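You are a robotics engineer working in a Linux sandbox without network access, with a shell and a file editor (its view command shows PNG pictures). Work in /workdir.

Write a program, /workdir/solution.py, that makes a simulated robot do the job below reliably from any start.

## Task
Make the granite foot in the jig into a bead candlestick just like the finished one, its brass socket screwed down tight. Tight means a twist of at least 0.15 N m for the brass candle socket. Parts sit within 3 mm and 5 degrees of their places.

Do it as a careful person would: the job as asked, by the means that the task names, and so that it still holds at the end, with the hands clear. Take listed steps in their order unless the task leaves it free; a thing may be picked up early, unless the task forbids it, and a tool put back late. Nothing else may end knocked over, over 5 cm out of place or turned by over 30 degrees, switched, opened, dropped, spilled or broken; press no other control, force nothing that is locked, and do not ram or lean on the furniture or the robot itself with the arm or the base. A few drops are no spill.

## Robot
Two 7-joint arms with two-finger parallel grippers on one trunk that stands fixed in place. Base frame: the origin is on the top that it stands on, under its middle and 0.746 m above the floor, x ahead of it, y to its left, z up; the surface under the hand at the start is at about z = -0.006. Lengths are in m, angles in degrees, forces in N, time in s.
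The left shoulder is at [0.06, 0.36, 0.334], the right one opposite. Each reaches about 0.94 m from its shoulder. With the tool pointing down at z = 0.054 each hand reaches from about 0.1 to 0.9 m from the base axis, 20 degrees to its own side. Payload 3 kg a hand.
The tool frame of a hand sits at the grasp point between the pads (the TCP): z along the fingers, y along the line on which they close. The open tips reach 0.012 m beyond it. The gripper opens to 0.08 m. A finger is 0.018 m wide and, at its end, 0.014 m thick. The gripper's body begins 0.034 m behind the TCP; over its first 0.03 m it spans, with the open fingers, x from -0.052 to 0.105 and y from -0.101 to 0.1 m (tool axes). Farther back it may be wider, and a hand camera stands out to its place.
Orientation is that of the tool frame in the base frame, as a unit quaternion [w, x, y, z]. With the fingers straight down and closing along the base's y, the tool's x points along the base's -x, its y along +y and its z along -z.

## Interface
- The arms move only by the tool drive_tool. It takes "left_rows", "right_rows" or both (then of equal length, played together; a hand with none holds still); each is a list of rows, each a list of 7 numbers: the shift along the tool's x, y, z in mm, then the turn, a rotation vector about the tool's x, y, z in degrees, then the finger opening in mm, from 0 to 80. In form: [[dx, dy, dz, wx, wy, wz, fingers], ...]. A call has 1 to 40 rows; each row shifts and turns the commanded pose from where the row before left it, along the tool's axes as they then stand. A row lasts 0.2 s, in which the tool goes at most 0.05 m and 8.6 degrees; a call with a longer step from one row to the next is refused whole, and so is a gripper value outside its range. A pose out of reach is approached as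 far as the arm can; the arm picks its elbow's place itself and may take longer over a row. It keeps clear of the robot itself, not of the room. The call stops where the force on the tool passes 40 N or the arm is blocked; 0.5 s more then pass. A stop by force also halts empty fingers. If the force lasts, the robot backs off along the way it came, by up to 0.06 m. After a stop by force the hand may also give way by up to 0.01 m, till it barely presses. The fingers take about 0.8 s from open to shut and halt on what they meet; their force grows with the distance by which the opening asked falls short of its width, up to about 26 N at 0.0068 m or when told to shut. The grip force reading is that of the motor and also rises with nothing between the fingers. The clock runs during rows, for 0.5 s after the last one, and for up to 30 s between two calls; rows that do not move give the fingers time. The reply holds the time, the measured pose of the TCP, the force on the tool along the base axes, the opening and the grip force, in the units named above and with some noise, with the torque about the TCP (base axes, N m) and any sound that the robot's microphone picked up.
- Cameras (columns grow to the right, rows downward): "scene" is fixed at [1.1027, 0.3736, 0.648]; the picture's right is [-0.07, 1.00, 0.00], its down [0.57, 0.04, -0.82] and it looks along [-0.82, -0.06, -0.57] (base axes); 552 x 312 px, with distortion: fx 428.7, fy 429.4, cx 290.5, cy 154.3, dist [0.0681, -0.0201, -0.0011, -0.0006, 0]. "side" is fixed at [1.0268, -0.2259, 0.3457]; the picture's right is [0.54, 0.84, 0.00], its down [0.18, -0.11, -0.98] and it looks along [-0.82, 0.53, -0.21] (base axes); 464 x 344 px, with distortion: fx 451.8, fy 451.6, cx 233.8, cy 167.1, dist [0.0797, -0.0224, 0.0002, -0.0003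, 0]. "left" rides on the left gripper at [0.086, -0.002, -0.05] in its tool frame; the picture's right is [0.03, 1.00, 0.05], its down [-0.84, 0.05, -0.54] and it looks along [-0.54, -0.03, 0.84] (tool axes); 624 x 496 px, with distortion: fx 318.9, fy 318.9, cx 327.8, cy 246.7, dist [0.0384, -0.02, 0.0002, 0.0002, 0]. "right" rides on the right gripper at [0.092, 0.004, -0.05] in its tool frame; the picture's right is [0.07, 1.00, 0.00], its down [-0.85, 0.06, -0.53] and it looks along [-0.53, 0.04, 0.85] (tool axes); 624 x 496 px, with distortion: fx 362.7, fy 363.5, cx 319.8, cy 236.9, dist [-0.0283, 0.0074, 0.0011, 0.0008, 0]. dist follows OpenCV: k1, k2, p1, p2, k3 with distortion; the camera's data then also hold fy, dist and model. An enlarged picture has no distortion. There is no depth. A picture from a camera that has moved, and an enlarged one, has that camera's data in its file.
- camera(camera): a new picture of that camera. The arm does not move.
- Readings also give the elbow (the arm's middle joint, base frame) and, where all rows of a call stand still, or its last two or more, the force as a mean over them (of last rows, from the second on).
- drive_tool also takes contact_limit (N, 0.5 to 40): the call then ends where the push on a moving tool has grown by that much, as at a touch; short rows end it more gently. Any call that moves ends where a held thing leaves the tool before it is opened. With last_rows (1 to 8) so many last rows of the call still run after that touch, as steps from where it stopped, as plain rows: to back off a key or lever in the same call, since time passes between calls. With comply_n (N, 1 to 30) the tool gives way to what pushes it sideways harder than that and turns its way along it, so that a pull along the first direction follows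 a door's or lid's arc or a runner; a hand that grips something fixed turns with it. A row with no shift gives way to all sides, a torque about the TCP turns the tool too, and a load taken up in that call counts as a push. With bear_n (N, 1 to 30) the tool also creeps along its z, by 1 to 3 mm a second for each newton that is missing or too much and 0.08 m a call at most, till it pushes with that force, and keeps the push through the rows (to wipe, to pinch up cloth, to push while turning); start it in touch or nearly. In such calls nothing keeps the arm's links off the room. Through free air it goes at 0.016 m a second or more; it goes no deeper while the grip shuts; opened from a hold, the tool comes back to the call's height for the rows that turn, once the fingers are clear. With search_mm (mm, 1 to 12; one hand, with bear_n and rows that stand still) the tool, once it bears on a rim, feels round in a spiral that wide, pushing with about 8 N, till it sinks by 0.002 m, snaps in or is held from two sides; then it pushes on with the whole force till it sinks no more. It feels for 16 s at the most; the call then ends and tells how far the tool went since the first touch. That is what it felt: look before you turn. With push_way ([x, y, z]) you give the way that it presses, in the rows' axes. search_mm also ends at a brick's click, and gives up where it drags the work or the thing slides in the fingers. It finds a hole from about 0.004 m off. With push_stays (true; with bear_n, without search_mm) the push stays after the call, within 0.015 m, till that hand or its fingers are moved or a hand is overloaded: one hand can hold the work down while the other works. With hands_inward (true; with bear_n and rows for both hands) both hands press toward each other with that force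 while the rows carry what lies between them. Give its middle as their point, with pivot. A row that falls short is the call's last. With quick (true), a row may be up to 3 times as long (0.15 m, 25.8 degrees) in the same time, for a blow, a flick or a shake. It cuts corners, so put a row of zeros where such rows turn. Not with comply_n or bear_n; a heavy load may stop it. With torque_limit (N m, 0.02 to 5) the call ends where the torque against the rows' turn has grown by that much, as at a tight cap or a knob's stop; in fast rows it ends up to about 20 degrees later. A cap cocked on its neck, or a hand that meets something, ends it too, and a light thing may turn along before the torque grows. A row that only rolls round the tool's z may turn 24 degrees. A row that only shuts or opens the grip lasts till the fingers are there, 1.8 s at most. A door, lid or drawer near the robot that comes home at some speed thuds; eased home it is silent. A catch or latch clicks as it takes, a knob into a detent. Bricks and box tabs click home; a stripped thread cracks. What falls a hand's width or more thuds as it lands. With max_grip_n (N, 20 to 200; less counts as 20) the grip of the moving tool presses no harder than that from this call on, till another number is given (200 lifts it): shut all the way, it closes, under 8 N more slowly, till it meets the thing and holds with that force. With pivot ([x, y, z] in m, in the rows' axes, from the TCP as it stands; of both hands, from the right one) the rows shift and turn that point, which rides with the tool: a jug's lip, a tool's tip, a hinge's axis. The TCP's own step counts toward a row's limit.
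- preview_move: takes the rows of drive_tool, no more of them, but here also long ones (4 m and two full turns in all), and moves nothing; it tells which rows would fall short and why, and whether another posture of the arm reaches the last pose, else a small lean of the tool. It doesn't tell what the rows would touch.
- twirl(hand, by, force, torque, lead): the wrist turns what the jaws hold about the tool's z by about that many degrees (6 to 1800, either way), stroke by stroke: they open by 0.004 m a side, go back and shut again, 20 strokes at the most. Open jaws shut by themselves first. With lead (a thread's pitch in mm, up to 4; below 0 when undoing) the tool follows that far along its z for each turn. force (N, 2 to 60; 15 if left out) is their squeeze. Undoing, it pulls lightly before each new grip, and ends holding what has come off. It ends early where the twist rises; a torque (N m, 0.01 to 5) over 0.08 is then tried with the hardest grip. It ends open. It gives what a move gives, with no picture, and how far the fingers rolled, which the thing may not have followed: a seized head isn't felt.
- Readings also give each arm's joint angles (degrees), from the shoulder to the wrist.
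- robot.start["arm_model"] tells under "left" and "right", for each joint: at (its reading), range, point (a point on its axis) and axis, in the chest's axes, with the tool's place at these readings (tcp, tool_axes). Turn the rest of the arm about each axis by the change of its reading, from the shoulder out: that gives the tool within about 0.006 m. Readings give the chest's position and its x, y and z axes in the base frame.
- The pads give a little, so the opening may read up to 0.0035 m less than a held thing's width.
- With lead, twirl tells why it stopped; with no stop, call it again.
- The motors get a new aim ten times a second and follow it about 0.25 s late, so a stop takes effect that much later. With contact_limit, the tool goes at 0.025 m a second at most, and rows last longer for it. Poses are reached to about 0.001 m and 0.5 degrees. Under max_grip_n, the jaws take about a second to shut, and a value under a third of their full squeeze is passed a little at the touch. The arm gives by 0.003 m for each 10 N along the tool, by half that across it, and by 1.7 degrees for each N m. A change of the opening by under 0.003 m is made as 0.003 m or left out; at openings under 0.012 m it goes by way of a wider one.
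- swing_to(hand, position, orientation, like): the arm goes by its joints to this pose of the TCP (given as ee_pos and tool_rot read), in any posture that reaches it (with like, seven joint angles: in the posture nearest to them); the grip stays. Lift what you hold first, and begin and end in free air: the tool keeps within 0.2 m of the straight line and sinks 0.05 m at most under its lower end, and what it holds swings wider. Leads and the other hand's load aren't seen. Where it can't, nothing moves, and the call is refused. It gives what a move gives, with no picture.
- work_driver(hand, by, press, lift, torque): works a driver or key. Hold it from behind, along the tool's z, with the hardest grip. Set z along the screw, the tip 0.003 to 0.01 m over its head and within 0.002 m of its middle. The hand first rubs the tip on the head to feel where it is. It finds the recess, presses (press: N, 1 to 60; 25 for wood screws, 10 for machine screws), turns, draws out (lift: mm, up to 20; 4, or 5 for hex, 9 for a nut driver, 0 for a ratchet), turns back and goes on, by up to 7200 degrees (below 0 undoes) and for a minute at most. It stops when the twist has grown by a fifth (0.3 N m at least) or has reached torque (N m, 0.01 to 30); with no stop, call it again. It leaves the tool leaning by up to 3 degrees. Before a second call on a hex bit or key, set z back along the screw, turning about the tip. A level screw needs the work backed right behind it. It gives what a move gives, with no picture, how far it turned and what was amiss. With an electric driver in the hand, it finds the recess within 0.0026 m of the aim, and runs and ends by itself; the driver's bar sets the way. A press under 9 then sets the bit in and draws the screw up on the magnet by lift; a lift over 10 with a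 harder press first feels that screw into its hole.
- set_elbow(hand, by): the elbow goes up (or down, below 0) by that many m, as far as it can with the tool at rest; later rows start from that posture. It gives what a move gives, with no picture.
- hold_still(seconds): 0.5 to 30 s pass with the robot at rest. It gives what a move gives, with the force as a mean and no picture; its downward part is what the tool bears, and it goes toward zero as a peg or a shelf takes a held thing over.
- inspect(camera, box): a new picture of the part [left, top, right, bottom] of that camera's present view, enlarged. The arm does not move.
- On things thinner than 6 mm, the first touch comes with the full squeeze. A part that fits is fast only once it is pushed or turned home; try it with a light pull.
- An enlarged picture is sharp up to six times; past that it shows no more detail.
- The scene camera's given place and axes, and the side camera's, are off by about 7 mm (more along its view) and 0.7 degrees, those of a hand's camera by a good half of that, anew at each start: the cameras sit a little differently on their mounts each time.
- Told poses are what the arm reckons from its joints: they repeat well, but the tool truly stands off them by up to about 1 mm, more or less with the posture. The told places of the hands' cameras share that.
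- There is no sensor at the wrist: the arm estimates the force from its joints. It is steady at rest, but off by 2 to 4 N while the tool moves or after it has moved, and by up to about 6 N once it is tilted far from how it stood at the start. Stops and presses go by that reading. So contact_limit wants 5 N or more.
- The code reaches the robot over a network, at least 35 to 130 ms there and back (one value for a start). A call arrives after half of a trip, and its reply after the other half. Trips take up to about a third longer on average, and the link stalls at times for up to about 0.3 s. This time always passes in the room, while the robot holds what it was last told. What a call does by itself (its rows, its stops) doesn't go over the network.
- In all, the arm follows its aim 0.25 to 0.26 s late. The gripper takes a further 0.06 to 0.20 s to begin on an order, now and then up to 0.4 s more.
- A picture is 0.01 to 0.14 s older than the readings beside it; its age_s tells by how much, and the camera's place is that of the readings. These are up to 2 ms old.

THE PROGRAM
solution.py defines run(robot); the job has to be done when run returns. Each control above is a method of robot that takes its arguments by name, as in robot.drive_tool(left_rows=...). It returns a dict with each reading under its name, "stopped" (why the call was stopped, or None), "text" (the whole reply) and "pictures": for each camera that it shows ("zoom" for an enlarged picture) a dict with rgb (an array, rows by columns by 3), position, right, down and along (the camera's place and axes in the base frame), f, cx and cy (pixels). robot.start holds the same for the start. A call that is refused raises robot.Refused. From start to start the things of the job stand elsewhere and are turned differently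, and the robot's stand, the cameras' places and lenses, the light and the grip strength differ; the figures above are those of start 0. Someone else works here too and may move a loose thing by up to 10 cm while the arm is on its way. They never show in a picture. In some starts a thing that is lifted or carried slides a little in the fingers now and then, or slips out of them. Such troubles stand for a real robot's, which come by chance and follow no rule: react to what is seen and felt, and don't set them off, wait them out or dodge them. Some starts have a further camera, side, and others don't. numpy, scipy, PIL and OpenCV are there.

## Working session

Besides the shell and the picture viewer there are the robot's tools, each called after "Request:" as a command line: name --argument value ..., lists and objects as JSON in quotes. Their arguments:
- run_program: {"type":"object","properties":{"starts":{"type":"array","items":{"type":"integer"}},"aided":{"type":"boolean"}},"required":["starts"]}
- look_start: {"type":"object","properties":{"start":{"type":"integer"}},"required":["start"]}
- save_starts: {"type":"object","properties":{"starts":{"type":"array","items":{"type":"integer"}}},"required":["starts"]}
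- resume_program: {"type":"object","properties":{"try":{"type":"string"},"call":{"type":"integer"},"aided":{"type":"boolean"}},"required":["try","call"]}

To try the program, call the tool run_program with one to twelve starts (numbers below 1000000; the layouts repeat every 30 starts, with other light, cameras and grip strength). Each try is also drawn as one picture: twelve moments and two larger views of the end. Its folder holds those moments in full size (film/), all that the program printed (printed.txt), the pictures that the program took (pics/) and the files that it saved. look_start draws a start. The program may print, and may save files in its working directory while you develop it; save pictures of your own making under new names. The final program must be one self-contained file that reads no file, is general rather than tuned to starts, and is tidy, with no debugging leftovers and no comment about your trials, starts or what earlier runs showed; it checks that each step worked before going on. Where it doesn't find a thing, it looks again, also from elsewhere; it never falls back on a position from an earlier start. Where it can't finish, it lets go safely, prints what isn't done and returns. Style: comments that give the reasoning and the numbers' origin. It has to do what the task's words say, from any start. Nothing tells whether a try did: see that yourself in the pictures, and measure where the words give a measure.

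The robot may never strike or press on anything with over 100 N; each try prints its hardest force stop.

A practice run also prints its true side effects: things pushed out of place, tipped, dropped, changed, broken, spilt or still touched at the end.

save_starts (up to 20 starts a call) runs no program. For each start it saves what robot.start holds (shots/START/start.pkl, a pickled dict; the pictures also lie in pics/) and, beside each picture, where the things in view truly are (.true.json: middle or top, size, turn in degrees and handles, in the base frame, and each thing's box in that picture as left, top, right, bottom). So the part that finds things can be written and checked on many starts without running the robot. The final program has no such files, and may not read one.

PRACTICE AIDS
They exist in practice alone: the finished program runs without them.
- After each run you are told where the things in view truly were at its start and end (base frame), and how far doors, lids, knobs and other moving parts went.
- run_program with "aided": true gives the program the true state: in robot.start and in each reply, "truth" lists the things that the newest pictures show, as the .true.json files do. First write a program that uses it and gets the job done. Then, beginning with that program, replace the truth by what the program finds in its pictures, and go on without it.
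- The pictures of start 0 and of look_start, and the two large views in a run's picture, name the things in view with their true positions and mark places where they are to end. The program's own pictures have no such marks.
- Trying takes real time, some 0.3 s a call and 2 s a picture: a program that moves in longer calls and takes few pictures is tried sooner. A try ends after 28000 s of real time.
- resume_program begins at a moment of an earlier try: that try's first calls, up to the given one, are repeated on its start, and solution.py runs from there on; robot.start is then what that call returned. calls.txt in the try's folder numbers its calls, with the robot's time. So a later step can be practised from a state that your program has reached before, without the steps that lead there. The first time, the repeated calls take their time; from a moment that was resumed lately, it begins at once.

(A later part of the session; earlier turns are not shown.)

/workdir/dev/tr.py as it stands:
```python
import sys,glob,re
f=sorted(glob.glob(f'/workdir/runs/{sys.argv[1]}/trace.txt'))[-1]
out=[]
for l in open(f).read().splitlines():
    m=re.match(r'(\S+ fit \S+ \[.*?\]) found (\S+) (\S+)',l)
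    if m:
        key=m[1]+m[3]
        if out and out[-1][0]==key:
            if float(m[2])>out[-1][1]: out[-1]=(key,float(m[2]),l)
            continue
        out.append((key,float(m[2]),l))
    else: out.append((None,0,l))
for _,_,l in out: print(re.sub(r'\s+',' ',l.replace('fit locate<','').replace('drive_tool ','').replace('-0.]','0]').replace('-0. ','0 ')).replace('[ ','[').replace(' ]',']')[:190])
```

```bash
cd /workdir && cat src/50_bench.py
```

```text
# ---------------------------------------------------------------------------
# The bench: what stands where, and looking to find out
# ---------------------------------------------------------------------------

SURVEY_HEIGHT = 0.56    # from here a hand camera shows about a metre of the table
NEAR_HEIGHT = 0.43      # the lowest at which the hand passes over everything
WORK_RADIUS = 0.49      # round the jig; the job's things stand within it, other jobs' beyond
NO_BALLS = np.zeros((0, 4))
ANY_PART = np.array([(0, 0, 0.0045, 0.031)])    # a ball round whichever part is between the pads


def other(hand):
    return HANDS[hand == "left"]


class Bench:
    def __init__(self, rig):
        self.rig = rig
        scene = View(rig.robot.camera(camera="scene")["pictures"]["scene"])
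        aim = scene.on_level(scene.middle, 0)       # the scene camera is aimed roughly at the work
        self.middle = np.clip(aim, [0.25, -0.55, 0], [0.45, 0.55, 0])
        self.patches = []           # nothing is surveyed yet, so the arms stay high
        self.table = 0.0
        self.scale = 1.0
        self.post = None            # the collar and rod of the foot in the jig
        self.jig_yaw = 0.0
        self.sample = None          # the pan and socket of the finished candlestick
        self.sample_yaw = 0.0
        self.loose = {}             # parts on the table, as last seen
        self.ever_taken = []        # all the places where parts have been seen
        self.clutter = NO_BALLS     # other things near the part last looked for
        self.wide_clutter = None    # and all round the jig
        self.guessed = []           # places of doubtful matches that have been tried
        self.stack = []             # parts on the rod
        self.hand = None            # the hand at work
        self.way_out = []           # the places by which it gets free again

    # Getting about

    def plate(self):
        return Block(self.post.middle, self.table + PLATE_HEIGHT * self.scale,
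                     half=(PLATE_HALF * self.scale,) * 2, yaw=self.jig_yaw)

    def candlestick_blocks(self):
        if not self.patches:
            return []
        foot, sample = self.post.at(0), self.sample
        slab, cleat = SLAB_HALF * self.scale, CLEAT_REACH * self.scale
        blocks = [Block(foot, foot[2], half=(slab, slab), yaw=self.jig_yaw),
                  Block(foot, foot[2] - 0.005, half=(cleat, 0.7 * slab), yaw=self.jig_yaw),
                  Block(foot, foot[2] - 0.005, half=(0.7 * slab, cleat), yaw=self.jig_yaw),
                  Block(foot, self.post.at(1)[2], THREAD.radius),
                  Block(sample.middle, self.table + 0.025, 0.004, (SLAB_HALF * sample.scale,) * 2, self.sample_yaw),
                  Block(sample.middle, sample.at(1)[2] + 0.005, 0.023),
                  Block(sample.middle, sample.middle[2], 0.036, bottom=sample.at(0)[2] - 0.005)]
        return blocks + [self.block_round(body) for body in self.stack]

    @staticmethod
    def block_round(body):
        upright = abs(body.axis[2]) > 0.95
        half_height = body.height / 2 if upright else body.radius
        top, bottom = body.middle[2] + half_height, body.middle[2] - half_height
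        if upright:
            return Block(body.middle, top, body.radius, bottom=bottom)
        yaw = np.degrees(np.arctan2(body.axis[1], body.axis[0]))
        return Block(body.middle, top, 0.004, (body.height / 2 - 0.003, body.radius - 0.004), yaw, bottom)

    def blocks(self, without=None):
        if not self.patches:
            return []
        parts = [self.block_round(body) for name, body in self.loose.items() if name != without]
        return self.candlestick_blocks() + [self.plate()] + parts

    def room(self, hand, tool=None, without=None, clutter=NO_BALLS, other_joints=RESTING):
        """The surroundings of one arm; as a rule the other one rests meanwhile."""
        frames = link_frames(other(hand), other_joints)
        links = LINK_BALLS[other(hand)] + [np.array([(0, 0, -0.07, 0.125)])]
        balls = np.vstack([TRUNK_BALLS, clutter, *(carried(frames[:, i], link)[0] for i, link in enumerate(links))])
        return Surroundings(hand, hand_balls(OPEN) if tool is None else tool, self.blocks(without),
                            balls, self.table, self.patches)

    def travel(self, hand, joints):
        tool = np.vstack([hand_balls(self.rig.width(hand)), ANY_PART if self.rig.holds(hand) else NO_BALLS])
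        self.rig.travel(self.room(hand, tool, other_joints=self.rig.joints(other(hand))), joints)

    def rest(self, hand):
        if np.abs(self.rig.joints(hand) - RESTING).max() > 15:
            self.travel(hand, RESTING)

    def go(self, options, purpose):
        """Get to the first pose of the best option that turns out to be reachable."""
        self.leave()
        reason, failed = "no posture is clear", []
        untried = (option for option in self.rig.workable(options)
                   if all(joint_distance(option.joints, joints) > ALIKE for joints in failed))
        for option in itertools.islice(untried, 8):
            try:
                self.rest(other(option.hand))
                self.travel(option.hand, option.joints)
                if len(option.poses) == 1 or self.rig.can_follow(option.room, option.whole_way()[1:]):
                    break
                reason = "the arm would not get through"
            except Setback as setback:
                reason = setback
            failed.append(option.joints)
            self.rig.unlucky = np.vstack([self.rig.unlucky, option.joints])
        else:
            raise Setback(f"could not get into place to {purpose}: {reason}")
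        self.hand, (position, rotation) = option.hand, option.poses[0]
        self.way_out = [position, position + option.above * UP]
        if option.above and self.rig.feel(option.hand, position, rotation) > 3 * MM:
            raise Setback(f"the hand touched something on its way to {purpose}")
        return option

    def leave(self):
        """Back up the way the hand came, till it is free to swing."""
        while self.way_out:
            (position, rotation), goal = self.rig.pose(self.hand), self.way_out.pop(0)
            try:
                if goal[2] > position[2] + 2 * MM:
                    self.rig.move(self.hand, goal, rotation, speed=0.035)
            except Slipped:     # that ends a move early
                self.way_out.insert(0, goal)
                raise

    # Looking

    def look_down(self, point, height, hands=HANDS, yaws=range(0, 360, 30), leeway=(0, 0.08, 0.16, 0.3)):
        """Put a camera over a point, or as near as it gets. Returns the hand and its yaw."""
        rooms = [self.room(hand) for hand in hands]
        for away in leeway:
            places = [at_height(point + away * heading(way), 0) for way in range(0, 360 if away else 1, 60)]
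            options = [Option(room, [self.rig.viewpoint(room.hand, place, height, yaw, LOOK_DOWN)],
                              self.sight_cost(point, place + height * UP), yaw)
                       for room in rooms for place in places for yaw in yaws]
            with contextlib.suppress(Setback):
                option = self.go(options, "look down")
                return option.hand, option.detail
        raise Setback("no camera gets over the place to be looked at")

    def from_two_sides(self, point, distance, slope=45, yaws=range(0, 360, 15)):
        """Aim a camera down this slope at a point from one side, then from another. Yields the hand each time.
        A little chance in the choice makes a second try look from elsewhere."""
        for _ in range(2):
            options = []
            for room, yaw, further in itertools.product(map(self.room, HANDS), yaws, (0, 0.08, 0.18)):
                pose = self.rig.viewpoint(room.hand, point, distance + further, yaw, LOOK_DOWN - 90 + slope)
                cost = 12 * further + self.sight_cost(point, pose[0]) + self.rig.rng.random()
                options.append(Option(room, [pose], cost, yaw))
            option = self.go(options, "look from the side")
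            yield option.hand
            yaws = [option.detail + side * more for side in (-1, 1) for more in range(60, 136, 15)]

    def sight_cost(self, point, eye):
        """High where the trunk or the sample stands in the line of sight."""
        line = np.array(ball_row(point + 0.06 * unit(eye - point), eye, 0.025, 15))
        blocks = TRUNK_BLOCKS + [block for block in self.candlestick_blocks() if apart(block.middle, point) > 0.03]
        return 10 * (min(ball_gap(line, TRUNK_BALLS), *(block.gap(line).min() for block in blocks)) < 0)

    def lookouts(self):
        """Places to look down from, nearest to the work first; together they show all that is in reach."""
        places = [*grid_points([0.2, 0.55], np.arange(-0.7, 0.71, 0.35), [0]),
                  *grid_points([-0.1], [-0.65, -0.18, 0.18, 0.65], [0])]
        return sorted(places, key=lambda place: apart(place, self.middle))

    # The first survey

    def check_cameras(self):
        """Calibrate both hand cameras over the work. Returns the pictures taken for it."""
        for hand in HANDS:
            position, rotation = self.rig.pose(hand)
            self.rig.move(hand, at_height(position, max(position[2], Surroundings.UNSEEN_HEIGHT + 0.05)), rotation)
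        views = []
        for hand in sorted(HANDS, key=lambda hand: -apart(SHOULDER[hand], self.middle)):
            for share in (0, 0.3, 0.6, 1):      # failing that, ever nearer to where this arm works at ease
                point = self.middle + share * (SHOULDER[hand] * [1, 0.5, 0] + [0.35, 0, 0] - self.middle)
                with contextlib.suppress(Setback):
                    _, yaw = self.look_down(point, SURVEY_HEIGHT, [hand], leeway=[0])
                    before = self.rig.quarters(hand)
                    self.look_down(point, SURVEY_HEIGHT, [hand], range(yaw + 120, yaw + 241, 30), leeway=[0])
                    after = self.rig.quarters(hand)
                    self.rig.calibrate(hand, before, after)
                    views += before + after
                    break
            else:
                raise Setback(f"the {hand} camera could not be checked")
        return views

    def find_candlesticks(self, views):
        """Find the bare foot and the finished candlestick; both stand on speckled slabs."""
        tried = []
        for lookout in self.lookouts():
            for place in granite_places(views):
                known = [body.middle for body in (self.post, self.sample) if body]
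                if (len(known) < 2 and all(apart(place, p) > 0.08 for p in known)
                        and sum(apart(place, p) < 0.04 for p in tried) < 2):
                    tried.append(place)
                    with contextlib.suppress(Setback):
                        self.examine(place)
            if self.post and self.sample:
                self.middle, self.patches = self.post.middle, [(self.post.middle, WORK_RADIUS)]
                return
            views = self.rig.quarters(self.look_down(lookout, SURVEY_HEIGHT)[0])
        raise Setback("did not find " + ("the finished candlestick" if self.post else "the foot in its jig"))

    def examine(self, place):
        """See whether a slab carries a bare rod, or a pan and a socket. The sample may be stouter or slimmer."""
        base, top = at_height(place, PLATE_HEIGHT + SLAB_HEIGHT), at_height(place, PAN_LEVEL + 0.014)
        low, high = zip(*[[self.rig.close_up(hand, point, 0.055) for point in (base, top)]
                          for hand in self.from_two_sides((base + top) / 2, 0.4)])
        crowns = [Body("sample", CROWN.stretched(factor), top, UP, 1.0) for factor in (0.91, 1, 1.1)]
        crown, finished = locate(high, crowns, 2 * MM, shifts_within(2 * MM, 0.028, 0.022), 8, grow=0.05)
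        post, bare = locate_post(low, high, base, 0.026)
        if bare > max(finished, SEEN):
            self.post = post
        elif finished > SEEN:
            self.sample = crown
            self.sample_yaw = square_yaw(low, [(at_height(crown.middle, SLAB_HEIGHT), SLAB_HALF * crown.scale)], 0.018)

    def measure_foot(self):
        """From close by, the collar gives the parts' scale and the table's height, and the jig's edges its turn."""
        base, tip = self.post.at(0), self.post.at(1)
        low, high, wide = zip(*[[self.rig.close_up(hand, *aim) for aim in ((base, 0.025), (tip, 0.025), (base, 0.09))]
                                for hand in self.from_two_sides(self.post.middle, 0.24)])
        post, found = locate_post(low, high, base, 0.008)
        if found < SEEN:
            raise Setback("the rod and its collar are not seen clearly")
        self.post, self.scale = post, post.scale
        self.table = post.at(0)[2] - (SLAB_HEIGHT + PLATE_HEIGHT) * post.scale
        plate = at_height(post.middle, self.plate().top), PLATE_HALF * post.scale
        self.jig_yaw = square_yaw(wide, [plate, (post.at(0), SLAB_HALF * post.scale)], 0)

    def read_candlestick(self, crown, level):
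        """From low down, so that the pan does not hide the top bead. A doubtful reading has to come three times."""
        middle, readings = at_height(crown.middle, level + 0.09), []
        for _ in range(5):
            views = [self.rig.close_up(hand, middle, 0.075) for hand in self.from_two_sides(middle, 0.28, slope=27)]
            beads, clear = read_beads(views, crown, level)
            readings.append([(bead.name, bead.axis[2]) for bead in beads])
            if clear or readings.count(readings[-1]) == 3:
                return beads
        raise Setback("not every bead of the candlestick is clear")

    # Loose parts

    def level_at(self, point):
        """Height of what a loose part lies on: the table or, if it rolled there, the jig's plate."""
        plate = self.plate()
        return plate.top if plate.gap(np.array([*at_height(point, self.table), 0])) < 0 else self.table

    def scan(self, place, height, wanted):
        """Look from above for the wanted part, and keep track of the others.
        Returns how sure its best match is, that match and the pictures."""
        hand, _ = self.look_down(place, height)
        views = self.rig.quarters(hand)
        for view, block in itertools.product(views, self.candlestick_blocks() + TRUNK_BLOCKS):
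            view.cover(block.corners())
        for name in SHAPES:
            known = self.loose.get(name)
            below = known and apart(known.middle, views[0].eye) < 0.25
            if name != wanted and (known and not below or name in [body.name for body in self.stack]):
                continue
            roughs = self.candidates(views, name)
            if below and name != wanted and any(apart(rough.middle, known.middle) < 0.01 for rough in roughs):
                body, found = known, SURE
            else:
                body, found = self.best_confirmed(hand, [known] * bool(below) + roughs[:5 if name == wanted else 2])
            if name == wanted:
                sighting = found, body, views
            if found >= SURE:
                self.note(body)
                for view in views:      # so that it is not taken for another part as well
                    view.cover(body.outline(view)[0])
        if self.wide_clutter is None:
            self.wide_clutter = self.clutter_in(views, self.middle, 0.4)
        return sighting

    def note(self, body):
        """Remember where a part lies; whatever was thought to lie there has gone."""
        self.loose = {name: old for name, old in self.loose.items() if apart(old.middle, body.middle) > 0.018}
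        self.loose[body.name] = body
        self.ever_taken.append(at_height(body.middle, self.table))

    def best_confirmed(self, hand, roughs):
        best = None, 0.0
        for rough in roughs:
            best = max(best, self.confirm(hand, rough), key=lambda fit: fit[1])
            if best[1] > SURE + 0.05:
                break
        return best

    def candidates(self, views, name):
        """Rough poses that a part may have in pictures from above, likeliest first."""
        rated, reach = [], max(0.4 * SHAPES[name].height, 0.009)    # a long part is roundest off its middle
        for view in views:
            for pixel in likely_pixels(view, name, self.scale):
                level = self.level_at(view.on_level(pixel, self.table + 0.015))
                guesses = resting_poses(name, self.scale, view, pixel, level, 20)
                score, body = next(matches([view], guesses, 1.5 * MM, shifts_within(1.5 * MM, reach)))
                rated.append((score * colour_match([view], body), body.middle, body))
        return [body for score, _, body in well_apart(rated, 0.02) if score > 0.12]

    def confirm(self, hand, rough):
        """A part's exact pose from a close-up, and how sure it is: not at all if another part fits better there."""
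        view = self.rig.close_up(hand, rough.middle, max(rough.radius, rough.height / 2) + 0.016)
        body, found, colour = self.fit_resting(view, rough.name, rough.middle)
        for name in WOOD_LIKE if rough.name in WOOD_LIKE else ():
            if name != rough.name and SEEN < found < 1.5 * SURE:
                rival, rival_found, rival_colour = self.fit_resting(view, name, body.middle)
                if rival_found * rival_colour > found * colour and apart(rival.middle, body.middle) < 0.015:
                    return body, 0.0
        return body, found

    def fit_resting(self, view, name, near):
        """The best resting pose near a place, the share of its outline found and the match of its colour.
        That share counts for less where the part is half hidden, too dark or far from the work."""
        guesses = resting_poses(name, self.scale, view, view.project(near), self.level_at(near), 10)
        body, found = locate([view], guesses, MM, shifts_within(MM, 0.012), 8, shift=(5, 5, 0), lean=3, grow=0.005)
        colour = colour_match([view], body)
        if name == "cream":     # its ribs blur its outline; to make up for that, it has to be white nearly all over
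            found, colour = found * np.interp(paleness(view, body), (1.3, 1.8), (0.5, 1.2)), colour ** 3
        found *= min(view.shows(body.outline(view)[0]).mean() / 0.8, 1) * (colour > RIGHT_COLOUR)
        found *= 1 if apart(body.middle, self.middle) < WORK_RADIUS else 0.7
        return replace(body, scale=self.scale), found, colour

    def find(self, name):
        """Look for a part from straight above where it was last seen, then all round the work.
        Only if a whole round shows no clear match is the best doubtful one tried, and none of those twice."""
        looks = [(place, SURVEY_HEIGHT) for place in [self.middle] + self.lookouts()]
        if name in self.loose:
            looks.insert(0, (self.loose[name].middle, NEAR_HEIGHT))
        best, body, views = SEEN, None, None
        for place, height in looks:
            with contextlib.suppress(Setback):
                found, match, pictures = self.scan(place, height, name)
                if found >= SURE or found > best and all(apart(match.middle, old) > 0.02 for old in self.guessed):
                    best, body, views = found, match, pictures
            if best >= SURE:
                break
        else:
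            if body is None or len(self.guessed) > 3:
                raise Missing(f"did not find the {name} part")
            self.guessed.append(body.middle)
        self.note(body)
        if height != NEAR_HEIGHT:
            with contextlib.suppress(Setback):
                _, _, views = self.scan(body.middle, NEAR_HEIGHT, name)
        del self.patches[1:]
        self.clutter = self.clutter_in(views, body.middle, 0.18)
        return self.loose.setdefault(name, body)

    def clutter_in(self, views, middle, reach):
        """Balls on whatever else may be in the hand's way: things darker than shade,
        or greener than wood as the sample's sign is."""
        cells = at_height(middle, self.table + 0.015) + shifts_within(0.01, reach)
        odd = np.zeros(len(cells), bool)
        for view in views:
            for block in self.blocks() + TRUNK_BLOCKS + BASE_PLATES:
                view.cover(replace(block, radius=block.radius + 0.008).corners())
            shown = view.shows(cells)
            red, green, blue = view.colours(cells[shown]).T + 5
            odd[shown] |= (red < 0.85 * green) | (red + green + blue < 0.35 * np.percentile(view.rgb.sum(2), 25))
        return np.column_stack([cells[odd] + 0.012 * UP, np.full(odd.sum(), 0.01)])
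```

```bash
cd /workdir && ls runs | tail -14 && for s in 126 120 121; do echo "== $s"; cat runs/051_start$s/printed.txt | head -30; done; cd dev && python tr.py 051_start126 2>/dev/null | grep -v "colour\|scan\|clutter\|fit_resting" | grep -n -i "pan" | tail -50 | cut -c1-200
```

```text
050_start118
050_start119
051_start119
051_start120
051_start121
051_start122
051_start123
051_start124
051_start125
051_start126
051_start127
051_start128
051_start129
051_start132
== 126
Setback: the pan part stopped 0.9 mm past the rod's tip.
Setback: the pan part stopped 0.2 mm past the rod's tip.
Setback: the pan part is not seen clearly in the hand.
Setback: the pan part is not seen clearly in the hand.
Setback: the pan part is not seen clearly in the hand.
The candlestick is built and its socket is tight.
real 1823 cpu 210 874/158
== 120
Setback: the hand touched something on its way down to the socket part.
Setback: the right hand fell short of its aim.
The candlestick is built and its socket is tight.
real 1878 cpu 197 901/153
== 121
Setback: the right hand fell short of its aim.
The candlestick is built and its socket is tight.
real 2043 cpu 204 945/152
93:406/114 went grip the pan part left cost 1.6 tilt -24 False [78. 18. 3. 137. 19. 46. -158.] gap 14.2 
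97:418/115 went put the pan part on the rod left cost 1.1 tilt -24 120 [68. -3. 0. 130. 4. 77. -173.] gap 19.2 
99:420/118 locate_held [117] found 0.64 pan at [249.2 -14.9 256.4] axis [-0.05 0.11 0.99] s 0.933 err [2.2 -3.9 -0.6]
101:427/118 !! put_on_rod<add the pan part stopped 0.9 mm past the rod's tip
102:435/118 went put the pan part on the rod left cost 1.4 tilt -24 225 [66. -11. -2. 144. 33. 44. -95.] gap 18.4 
104:436/121 locate_held [120] found 0.64 pan at [194.6 -40.1 257.2] axis [-0.07 -0.06 1.] s 0.943 err [2.6 1.9 -0.8]
106:444/121 !! put_on_rod<add the pan part stopped 0.2 mm past the rod's tip
107:450/121 went put the pan part on the rod left cost 1.5 tilt -25 180 [89. -6. -26. 134. 22. 64. -128.] gap 18.5 
109:452/124 locate_held [123] found 0.49 pan at [205.8 -16.9 257.4] axis [-0.12 0. 0.99] s 0.937 err [-2.2 -0.9 -0.6]
110:452/124 !! look_at_held<put_on_rod the pan part is not seen clearly in the hand
111:456/124 went put the pan part on the rod left cost 1.7 tilt -25 105 [38. -4. 32. 130. -1. 78. -185.] gap 18.5 
113:457/127 locate_held [126] found 0.50 pan at [256.9 -27.3 259.5] axis [-0.01 0.01 1.] s 0.940 err [1.9 -10.3 1.5]
114:457/127 !! look_at_held<put_on_rod the pan part is not seen clearly in the hand
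115:462/127 went put the pan part on the rod left cost 1.8 tilt -25 225 [34. -12. 29. 143. 41. 48. -101.] gap 18.5 
117:464/130 locate_held [129] found 0.36 pan at [201.2 -34.1 259.6] axis [-0.01 -0.02 1.] s 0.941 err [8.2 5.9 2.6]
118:464/130 !! look_at_held<put_on_rod the pan part is not seen clearly in the hand
119:464/131 locate_held [130] found 0.40 pan at [193.5 -41.8 257.2] axis [-0.07 -0.08 0.99] s 0.940 err [0.5 -0.8 0.2]
120:464/131 !! look_at_held<put_down the pan part is not seen clearly in the hand
121:478/131 went put the pan part down left cost 0.5 tilt -25 None [31. 16. 3. 140. 1. 48. -176.] gap 20.1 
125:508/136 went grip the pan part left cost 0.5 tilt 24 False [35. 16. 1. 140. -6. 48. -5.] gap 18.1 
129:520/137 went put the pan part on the rod left cost 0.3 tilt 24 300 [59. 15. 5. 115. 0. 75. 4.] gap 19.3 
131:523/140 locate_held [139] found 0.86 pan at [234.5 -118.3 204.5] axis [0 0. 1.] s 0.935 err [0.5 -0.3 -0.5]
134:538/141 on_seat [140] found 0.83 pan at [229.9 -48.6 140.1] axis [0. 0. 1.] s 0.930 err [-0.1 -0.6 0.1]
135:538/141 == added pan
```

```bash
cd /workdir && cat src/40_rig.py
```

```text
# ---------------------------------------------------------------------------
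# Driving the robot
# ---------------------------------------------------------------------------

OPEN = 0.08
GRIP_N = 20             # the lightest grip there is; it holds every part
NO_LIMIT = 200          # lifts that limit
TOUCH_N = 7             # just over the error of the force reading on a moving arm
RESTING = np.array([-110, -20, 0, 125, 0, 75, -45.0])   # hand high up, behind its own side
LOOK_DOWN = 33          # the tool's tilt at which its camera looks straight down

# Edges of one finger pad that its camera sees, as (x, y beyond the pad's face, z) in mm.
PAD_EDGES = MM * np.array([
    [(8.7, 9.3, -4.4), (8.7, 9.3, 7.0)], [(8.7, 0.8, -5.4), (8.7, 8.3, -5.4)], [(8.7, -0.2, -4.9), (8.7, -0.2, 0.6)],
    [(8.2, -0.2, -5.4), (3.3, -0.2, -5.4)], [(-8.2, -0.2, -5.4), (-3.3, -0.2, -5.4)],
    [(-8.7, 0.3, -5.4), (-8.7, 6.8, -5.4)], [(7.3, 0.8, 11.0), (7.3, 8.3, 11.0)], [(8.2, -0.2, 1.1), (3.3, -0.2, 1.1)],
    [(8.2, -0.2, 5.7), (3.3, -0.2, 5.7)], [(-8.7, -0.2, -4.9), (-8.7, -0.2, 0.6)]])


def cover_fingers(view, position, rotation, width):
    pad = grid_points([-9.2, 9.2], [-0.7, 14.5], [-6, 11.3])
    shank = np.vstack([grid_points([-9.2, 9.2], [9, 16], [-5]), grid_points([-11, 11], [6, 28], [-34])])
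    for corners, side in itertools.product((pad, shank), (-1, 1)):
        view.cover(position + (corners * MM + [0, width / 2, 0]) * [1, side, 1] @ rotation.T)


@dataclass
class Option:
    """One way to do a step: the arm gets to the first pose and goes on through the others by rows.
    Where that pose is too hemmed in for a swing, the hand comes down to it from a height above."""
    room: Surroundings
    poses: list
    cost: float = 0.0
    detail: object = None
    then: tuple = ()            # poses for what follows the step
    above: float = 0.0
    joints: np.ndarray = None   # where the swing ends

    @property
    def hand(self):
        return self.room.hand

    def whole_way(self):
        position, rotation = self.poses[0]
        down = line(position + self.above * UP, position, rotation)[:-1] if self.above else []
        return [*down, *self.poses, *self.then]


def line(first, last, rotation):
    """Poses along a straight way, near enough together for the clearance checks."""
    count = int(np.linalg.norm(last - first) / 0.02) + 2
    return [(position, rotation) for position in np.linspace(first, last, count)]


def strain(hand, joints):
    """Cost of postures near a joint's end, near a singularity or with upper arm or forearm twisted."""
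    near_end = np.maximum(1 - np.minimum(joints - JOINT_LOW, JOINT_HIGH - joints) / 20, 0)
    weakest = np.linalg.svd(jacobians(link_frames(hand, joints)), compute_uv=False)[:, -1]
    twisted = np.abs(joints[:, [2, 4]]) / [62, 115]
    return (4 * near_end ** 2).sum(1) + 4 * np.maximum(1 - weakest / 0.07, 0) ** 2 + (twisted / 2 + twisted ** 4).sum(1)


def tightness(gap):
    return 4 * np.maximum(1 - gap / 0.015, 0) ** 2


class Rig:
    """The robot with its newest readings, its cameras' corrections and safe moves."""

    def __init__(self, robot):
        self.robot = robot
        self.reading = robot.start
        self.opening = {hand: OPEN for hand in HANDS}
        self.mount_error = {hand: np.zeros(6) for hand in HANDS}
        self.rng = np.random.default_rng(0)
        self.last_goal = RESTING
        self.unlucky = np.zeros((0, 7))     # postures from which a step has failed
        self.mounted = {}       # each hand's camera in its tool frame
        for hand in HANDS:
            position, rotation = self.pose(hand)
            view = self.mounted[hand] = View(robot.camera(camera=hand)["pictures"][hand])
            view.eye, view.axes = (view.eye - position) @ rotation, view.axes @ rotation

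    def pose(self, hand):
        w, x, y, z = self.reading[f"{hand}_tool_rot"]
        return np.array(self.reading[f"{hand}_ee_pos"], float), Rotation.from_quat([x, y, z, w]).as_matrix()

    def joints(self, hand):
        return np.array(self.reading[f"{hand}_joint angles"], float)

    def width(self, hand):
        return self.reading[f"{hand}_width"]

    def twist(self, hand):
        return self.reading[f"{hand}_ft_torque"][2]

    def holds(self, hand):
        return self.width(hand) > 0.008 and self.reading[f"{hand}_gripper_force"] > GRIP_N / 4

    def call(self, control, **arguments):
        """Run a control that moves the robot. Returns why it was stopped, or None."""
        holding = [hand for hand in HANDS if self.holds(hand)]
        try:
            self.reading = getattr(self.robot, control)(**arguments)
        except self.robot.Refused as refusal:
            raise Setback(f"{control} was refused: {refusal}") from None
        if any(self.opening[hand] == 0 and not self.holds(hand) for hand in holding):
            raise Slipped
        return self.reading["stopped"]

    # Straight moves

    def rows(self, hand, poses, speed):
        rows = []
        position, rotation = self.pose(hand)
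        for goal, goal_rotation in poses:
            twist = Rotation.from_matrix(rotation.T @ goal_rotation).as_rotvec(degrees=True)
            count = int(max(np.linalg.norm(goal - position) / (0.2 * speed), np.linalg.norm(twist) / 8)) + 1
            for _ in range(count):
                rows.append([*(goal - position) @ rotation / count / MM, *twist / count, self.opening[hand] / MM])
                rotation = rotation @ Rotation.from_rotvec(twist / count, degrees=True).as_matrix()
            position = goal
        return {f"{hand}_rows": np.array(rows).tolist()}

    def can_follow(self, room, poses):
        """Whether rows get through these poses from the posture that the arm really has now."""
        track, _ = follow(room.hand, self.joints(room.hand), poses)
        try:
            preview = self.robot.preview_move(**self.rows(room.hand, poses, 1.0))
        except self.robot.Refused:
            return False
        return "fall short" not in preview["text"] and room.link_gap(track[0]).min() > 2 * MM - ELBOW_DOUBT

    def move(self, hand, position, rotation, speed=0.05, via=()):
        """A move through free air, straight or by way of other poses."""
        if stopped := self.call("drive_tool", **self.rows(hand, [*via, (position, rotation)], speed)):
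            raise Setback(f"the {hand} hand was stopped: {stopped}")
        if np.linalg.norm(self.pose(hand)[0] - position) > 4 * MM:
            raise Setback(f"the {hand} hand fell short of its aim")

    def feel(self, hand, position, rotation, speed=0.025):
        """A slow straight move that ends at a touch. Returns the distance that was left."""
        self.call("drive_tool", contact_limit=TOUCH_N, **self.rows(hand, [(position, rotation)], speed))
        return np.linalg.norm(self.pose(hand)[0] - position)

    def feel_for_hole(self, hand):
        """Bear down lightly and feel round in a small spiral till the held part has sunk home."""
        down = -UP @ self.pose(hand)[1]
        self.call("drive_tool", bear_n=TOUCH_N, search_mm=2, push_way=down.tolist(), **{f"{hand}_rows": [[0] * 7] * 3})

    def roll_to(self, hand, position, rotation):
        """Roll about the fingers' own direction, for which rows may be three times as long."""
        now, turned = self.pose(hand)
        roll = Rotation.from_matrix(turned.T @ rotation).as_rotvec(degrees=True)[2]
        count = int(abs(roll) / 23) + 1
        self.call("drive_tool", **{f"{hand}_rows": [[0, 0, 0, 0, 0, roll / count, self.opening[hand] / MM]] * count})
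        self.move(hand, position, rotation)

    def fingers(self, hand, opening, limit=GRIP_N):
        self.opening[hand] = min(opening, OPEN)
        self.call("drive_tool", max_grip_n=limit, **{f"{hand}_rows": [[0] * 6 + [float(self.opening[hand] / MM)]] * 2})

    # Swings

    def weigh(self, option, afresh):
        """Check an option in ever dearer stages. Each yields it with its cost so far; the last with its posture."""
        yield option
        hand, room, (position, rotation) = option.hand, option.room, option.poses[0]
        heights = (0, 0.04, 0.08, 0.12, 0.16) if len(option.poses) > 1 else (0,)
        if room.hand_gap(option.poses) < 2 * MM:
            return
        for above in heights:
            if room.hand_gap([(position + above * UP, rotation)], OWN_GAP) > 0.012:
                break
        else:
            return
        poses = replace(option, above=above).whole_way()
        gap = room.hand_gap(poses)
        if gap < 2 * MM:
            return
        yield (option := replace(option, above=above, cost=option.cost + tightness(gap) + 5 * above))

        joints = postures_for(hand, *poses[0])
        if not len(joints):
            return
        failures = (joint_distance(joints[:, None], self.unlucky) < 2 * ALIKE).sum(1)
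        distances = 0 if afresh else joint_distance(joints, self.joints(hand))
        costs = option.cost + strain(hand, joints) + 1.5 * failures + distances / 150
        yield replace(option, cost=costs.min())

        order = np.argsort(costs)[::2]
        order = order[room.link_gap(joints[order]) > 2 * MM][:12]
        if not len(order):
            return
        track, through = follow(hand, joints[order], poses)
        gaps = room.link_gap(track.reshape(-1, 7)).reshape(len(order), -1).min(1)
        costs = costs[order] + tightness(gaps) + np.maximum(strain(hand, track[:, -1]) - strain(hand, track[:, 0]), 0)
        costs[~through | (gaps < 2 * MM)] = np.inf
        if np.isfinite(costs.min()):
            yield replace(option, cost=costs.min(), joints=joints[order[costs.argmin()]])

    def workable(self, options, afresh=False):
        """The options that the arm can follow without touching anything, best first, with their postures.
        The way from the present posture counts too, unless the options are weighed afresh for later.
        A stage only adds cost, so an option's next stage can wait till it is the cheapest."""
        stages = heapq.merge(*(self.weigh(option, afresh) for option in options), key=lambda option: option.cost)
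        return (option for option in stages if option.joints is not None)

    def travel(self, room, goal):
        """Swing along a free way. A leg that is refused or ends in another posture is shunned from then on."""
        hand, shunned, self.last_goal = room.hand, [], goal
        while len(shunned) < 4 and all(joint_distance(posture, goal) > 1 for posture in shunned):
            way = find_way(room, self.joints(hand), goal, shunned, self.rng)
            missed = next((posture for posture in short_legs(hand, way) if not self.swing(hand, posture)), None)
            if missed is None:
                return
            shunned.append(missed)
        raise Setback(f"the {hand} arm would not swing there")

    def swing(self, hand, joints):
        """Returns whether the arm got to this posture."""
        tool = link_frames(hand, joints)[0, 6]
        quaternion = np.roll(Rotation.from_matrix(tool[:3, :3]).as_quat(), 1)
        try:
            stopped = self.call("swing_to", hand=hand, position=tool[:3, 3].tolist(),
                                orientation=quaternion.tolist(), like=joints.tolist())
        except Setback:
            return False
        if stopped:
            raise Setback(f"the {hand} arm was stopped on its way: {stopped}")
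        return joint_distance(self.joints(hand), joints) < ALIKE

    # Pictures

    def enlarged(self, hand, low, high):
        """Only enlarged pictures are used: they are sharper and truer in colour than plain ones."""
        box = [int(value) for value in (*low, *high)]
        view = View(self.robot.inspect(camera=hand, box=box)["pictures"]["zoom"], self.mount_error[hand])
        cover_fingers(view, *self.pose(hand), self.width(hand))
        return view

    def close_up(self, hand, point, reach):
        """An enlarged picture of what lies within reach of a point."""
        position, rotation = self.pose(hand)
        camera, point = self.mounted[hand], (point - position) @ rotation
        corners = camera.project(point + reach * np.vstack([camera.axes, -camera.axes]))
        share = np.clip((np.ptp(corners, axis=0) / camera.size).max(), 1 / 6, 0.9)      # sharp up to six times
        low = np.clip(camera.project(point) - share * camera.size / 2, 0, (1 - share) * camera.size)
        return self.enlarged(hand, low, low + share * camera.size)

    def quarters(self, hand):
        """The whole field of view as four overlapping enlargements."""
        size = self.mounted[hand].size
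        return [self.enlarged(hand, corner * size, (corner + 0.56) * size)
                for corner in np.array(list(itertools.product((0, 0.44), repeat=2)))]

    def viewpoint(self, hand, target, distance, yaw, tilt):
        """The pose with this yaw and tilt whose camera has the target in the middle of its picture."""
        camera, rotation = self.mounted[hand], tool_rotation(yaw, tilt)
        return target - rotation @ (camera.eye + distance * camera.axes[2]), rotation

    def calibrate(self, hand, before, after):
        """The told pose of a hand camera is off by more than a bead's bore forgives.

        The finger pads, at known places close by, show how it is shifted. How it is tilted
        shows far off: before and after are pictures from one place with the hand turned round."""
        edges = {}
        for opening in (0.024, 0.05, OPEN):
            self.fingers(hand, opening)
            position, rotation = self.pose(hand)
            for side in (-1, 1):
                lines = position + (PAD_EDGES + [0, self.width(hand) / 2, 0]) * [1, side, 1] @ rotation.T
                edges[self.close_up(hand, lines[1].mean(0), 0.018)] = (
                    np.linspace(lines[:, 0], lines[:, 1], 8).reshape(-1, 3),
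                    np.tile(unit(lines[:, 1] - lines[:, 0]), (8, 1)))

        def fit_pads(first):
            def place(x, points, view):
                shift, rotation = (first + x)[:3], Rotation.from_rotvec((first + x)[3:]).as_matrix()
                return view.eye + ((points - view.eye) @ view.axes.T - shift) @ rotation @ view.axes

            def model(x, view):
                in_picture = view.holds(view.project(place(x, edges[view][0], view)))
                return [values[in_picture] for values in edges[view]]

            spread = [4 * MM] * 3 + [1e-8, 1e-8, 0.01]
            x, found = fit_edges(edges, model, place, spread, narrowing(0.6 * MM, 0.07 * MM))
            return first + x, found

        shifts = shifts_within(0.5 * MM, 12 * MM, 6 * MM) * [1, 1, 3]      # it is off most along its view
        scores = sum(agreement(view, points, outline_in(view, points, tangents)[1], -shifts @ view.axes, 3.0).mean(1)
                     for view, (points, tangents) in edges.items())
        error, found = max((fit_pads(np.r_[shift, 0, 0, 0]) for shift in shifts[np.argsort(-scores)[:12:3]]),
                           key=lambda fit: fit[1])
        marks = [(pair, common_features(*pair)) for pair in itertools.product(before, after)]
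        if found < SEEN or sum(pixels.shape[1] for _, pixels in marks) < 20:
            raise Setback(f"the {hand} camera shows too little to be checked")

        def tilted(tilt):
            """The error with this tilt, taken about the pads so that they stay where they are seen."""
            return error + np.r_[np.cross([*tilt, 0], self.mounted[hand].axes @ self.mounted[hand].eye), tilt, 0]

        def mismatch(tilt):
            for view in before + after:
                view.correct(tilted(tilt))
            return np.vstack([a.on_level(pixels[0], 0) - b.on_level(pixels[1], 0) for (a, b), pixels in marks]).ravel()

        tilt = least_squares(mismatch, [0, 0], loss="soft_l1", f_scale=0.3 * MM, gtol=None).x
        self.mount_error[hand] = fit_pads(tilted(tilt))[0]
```

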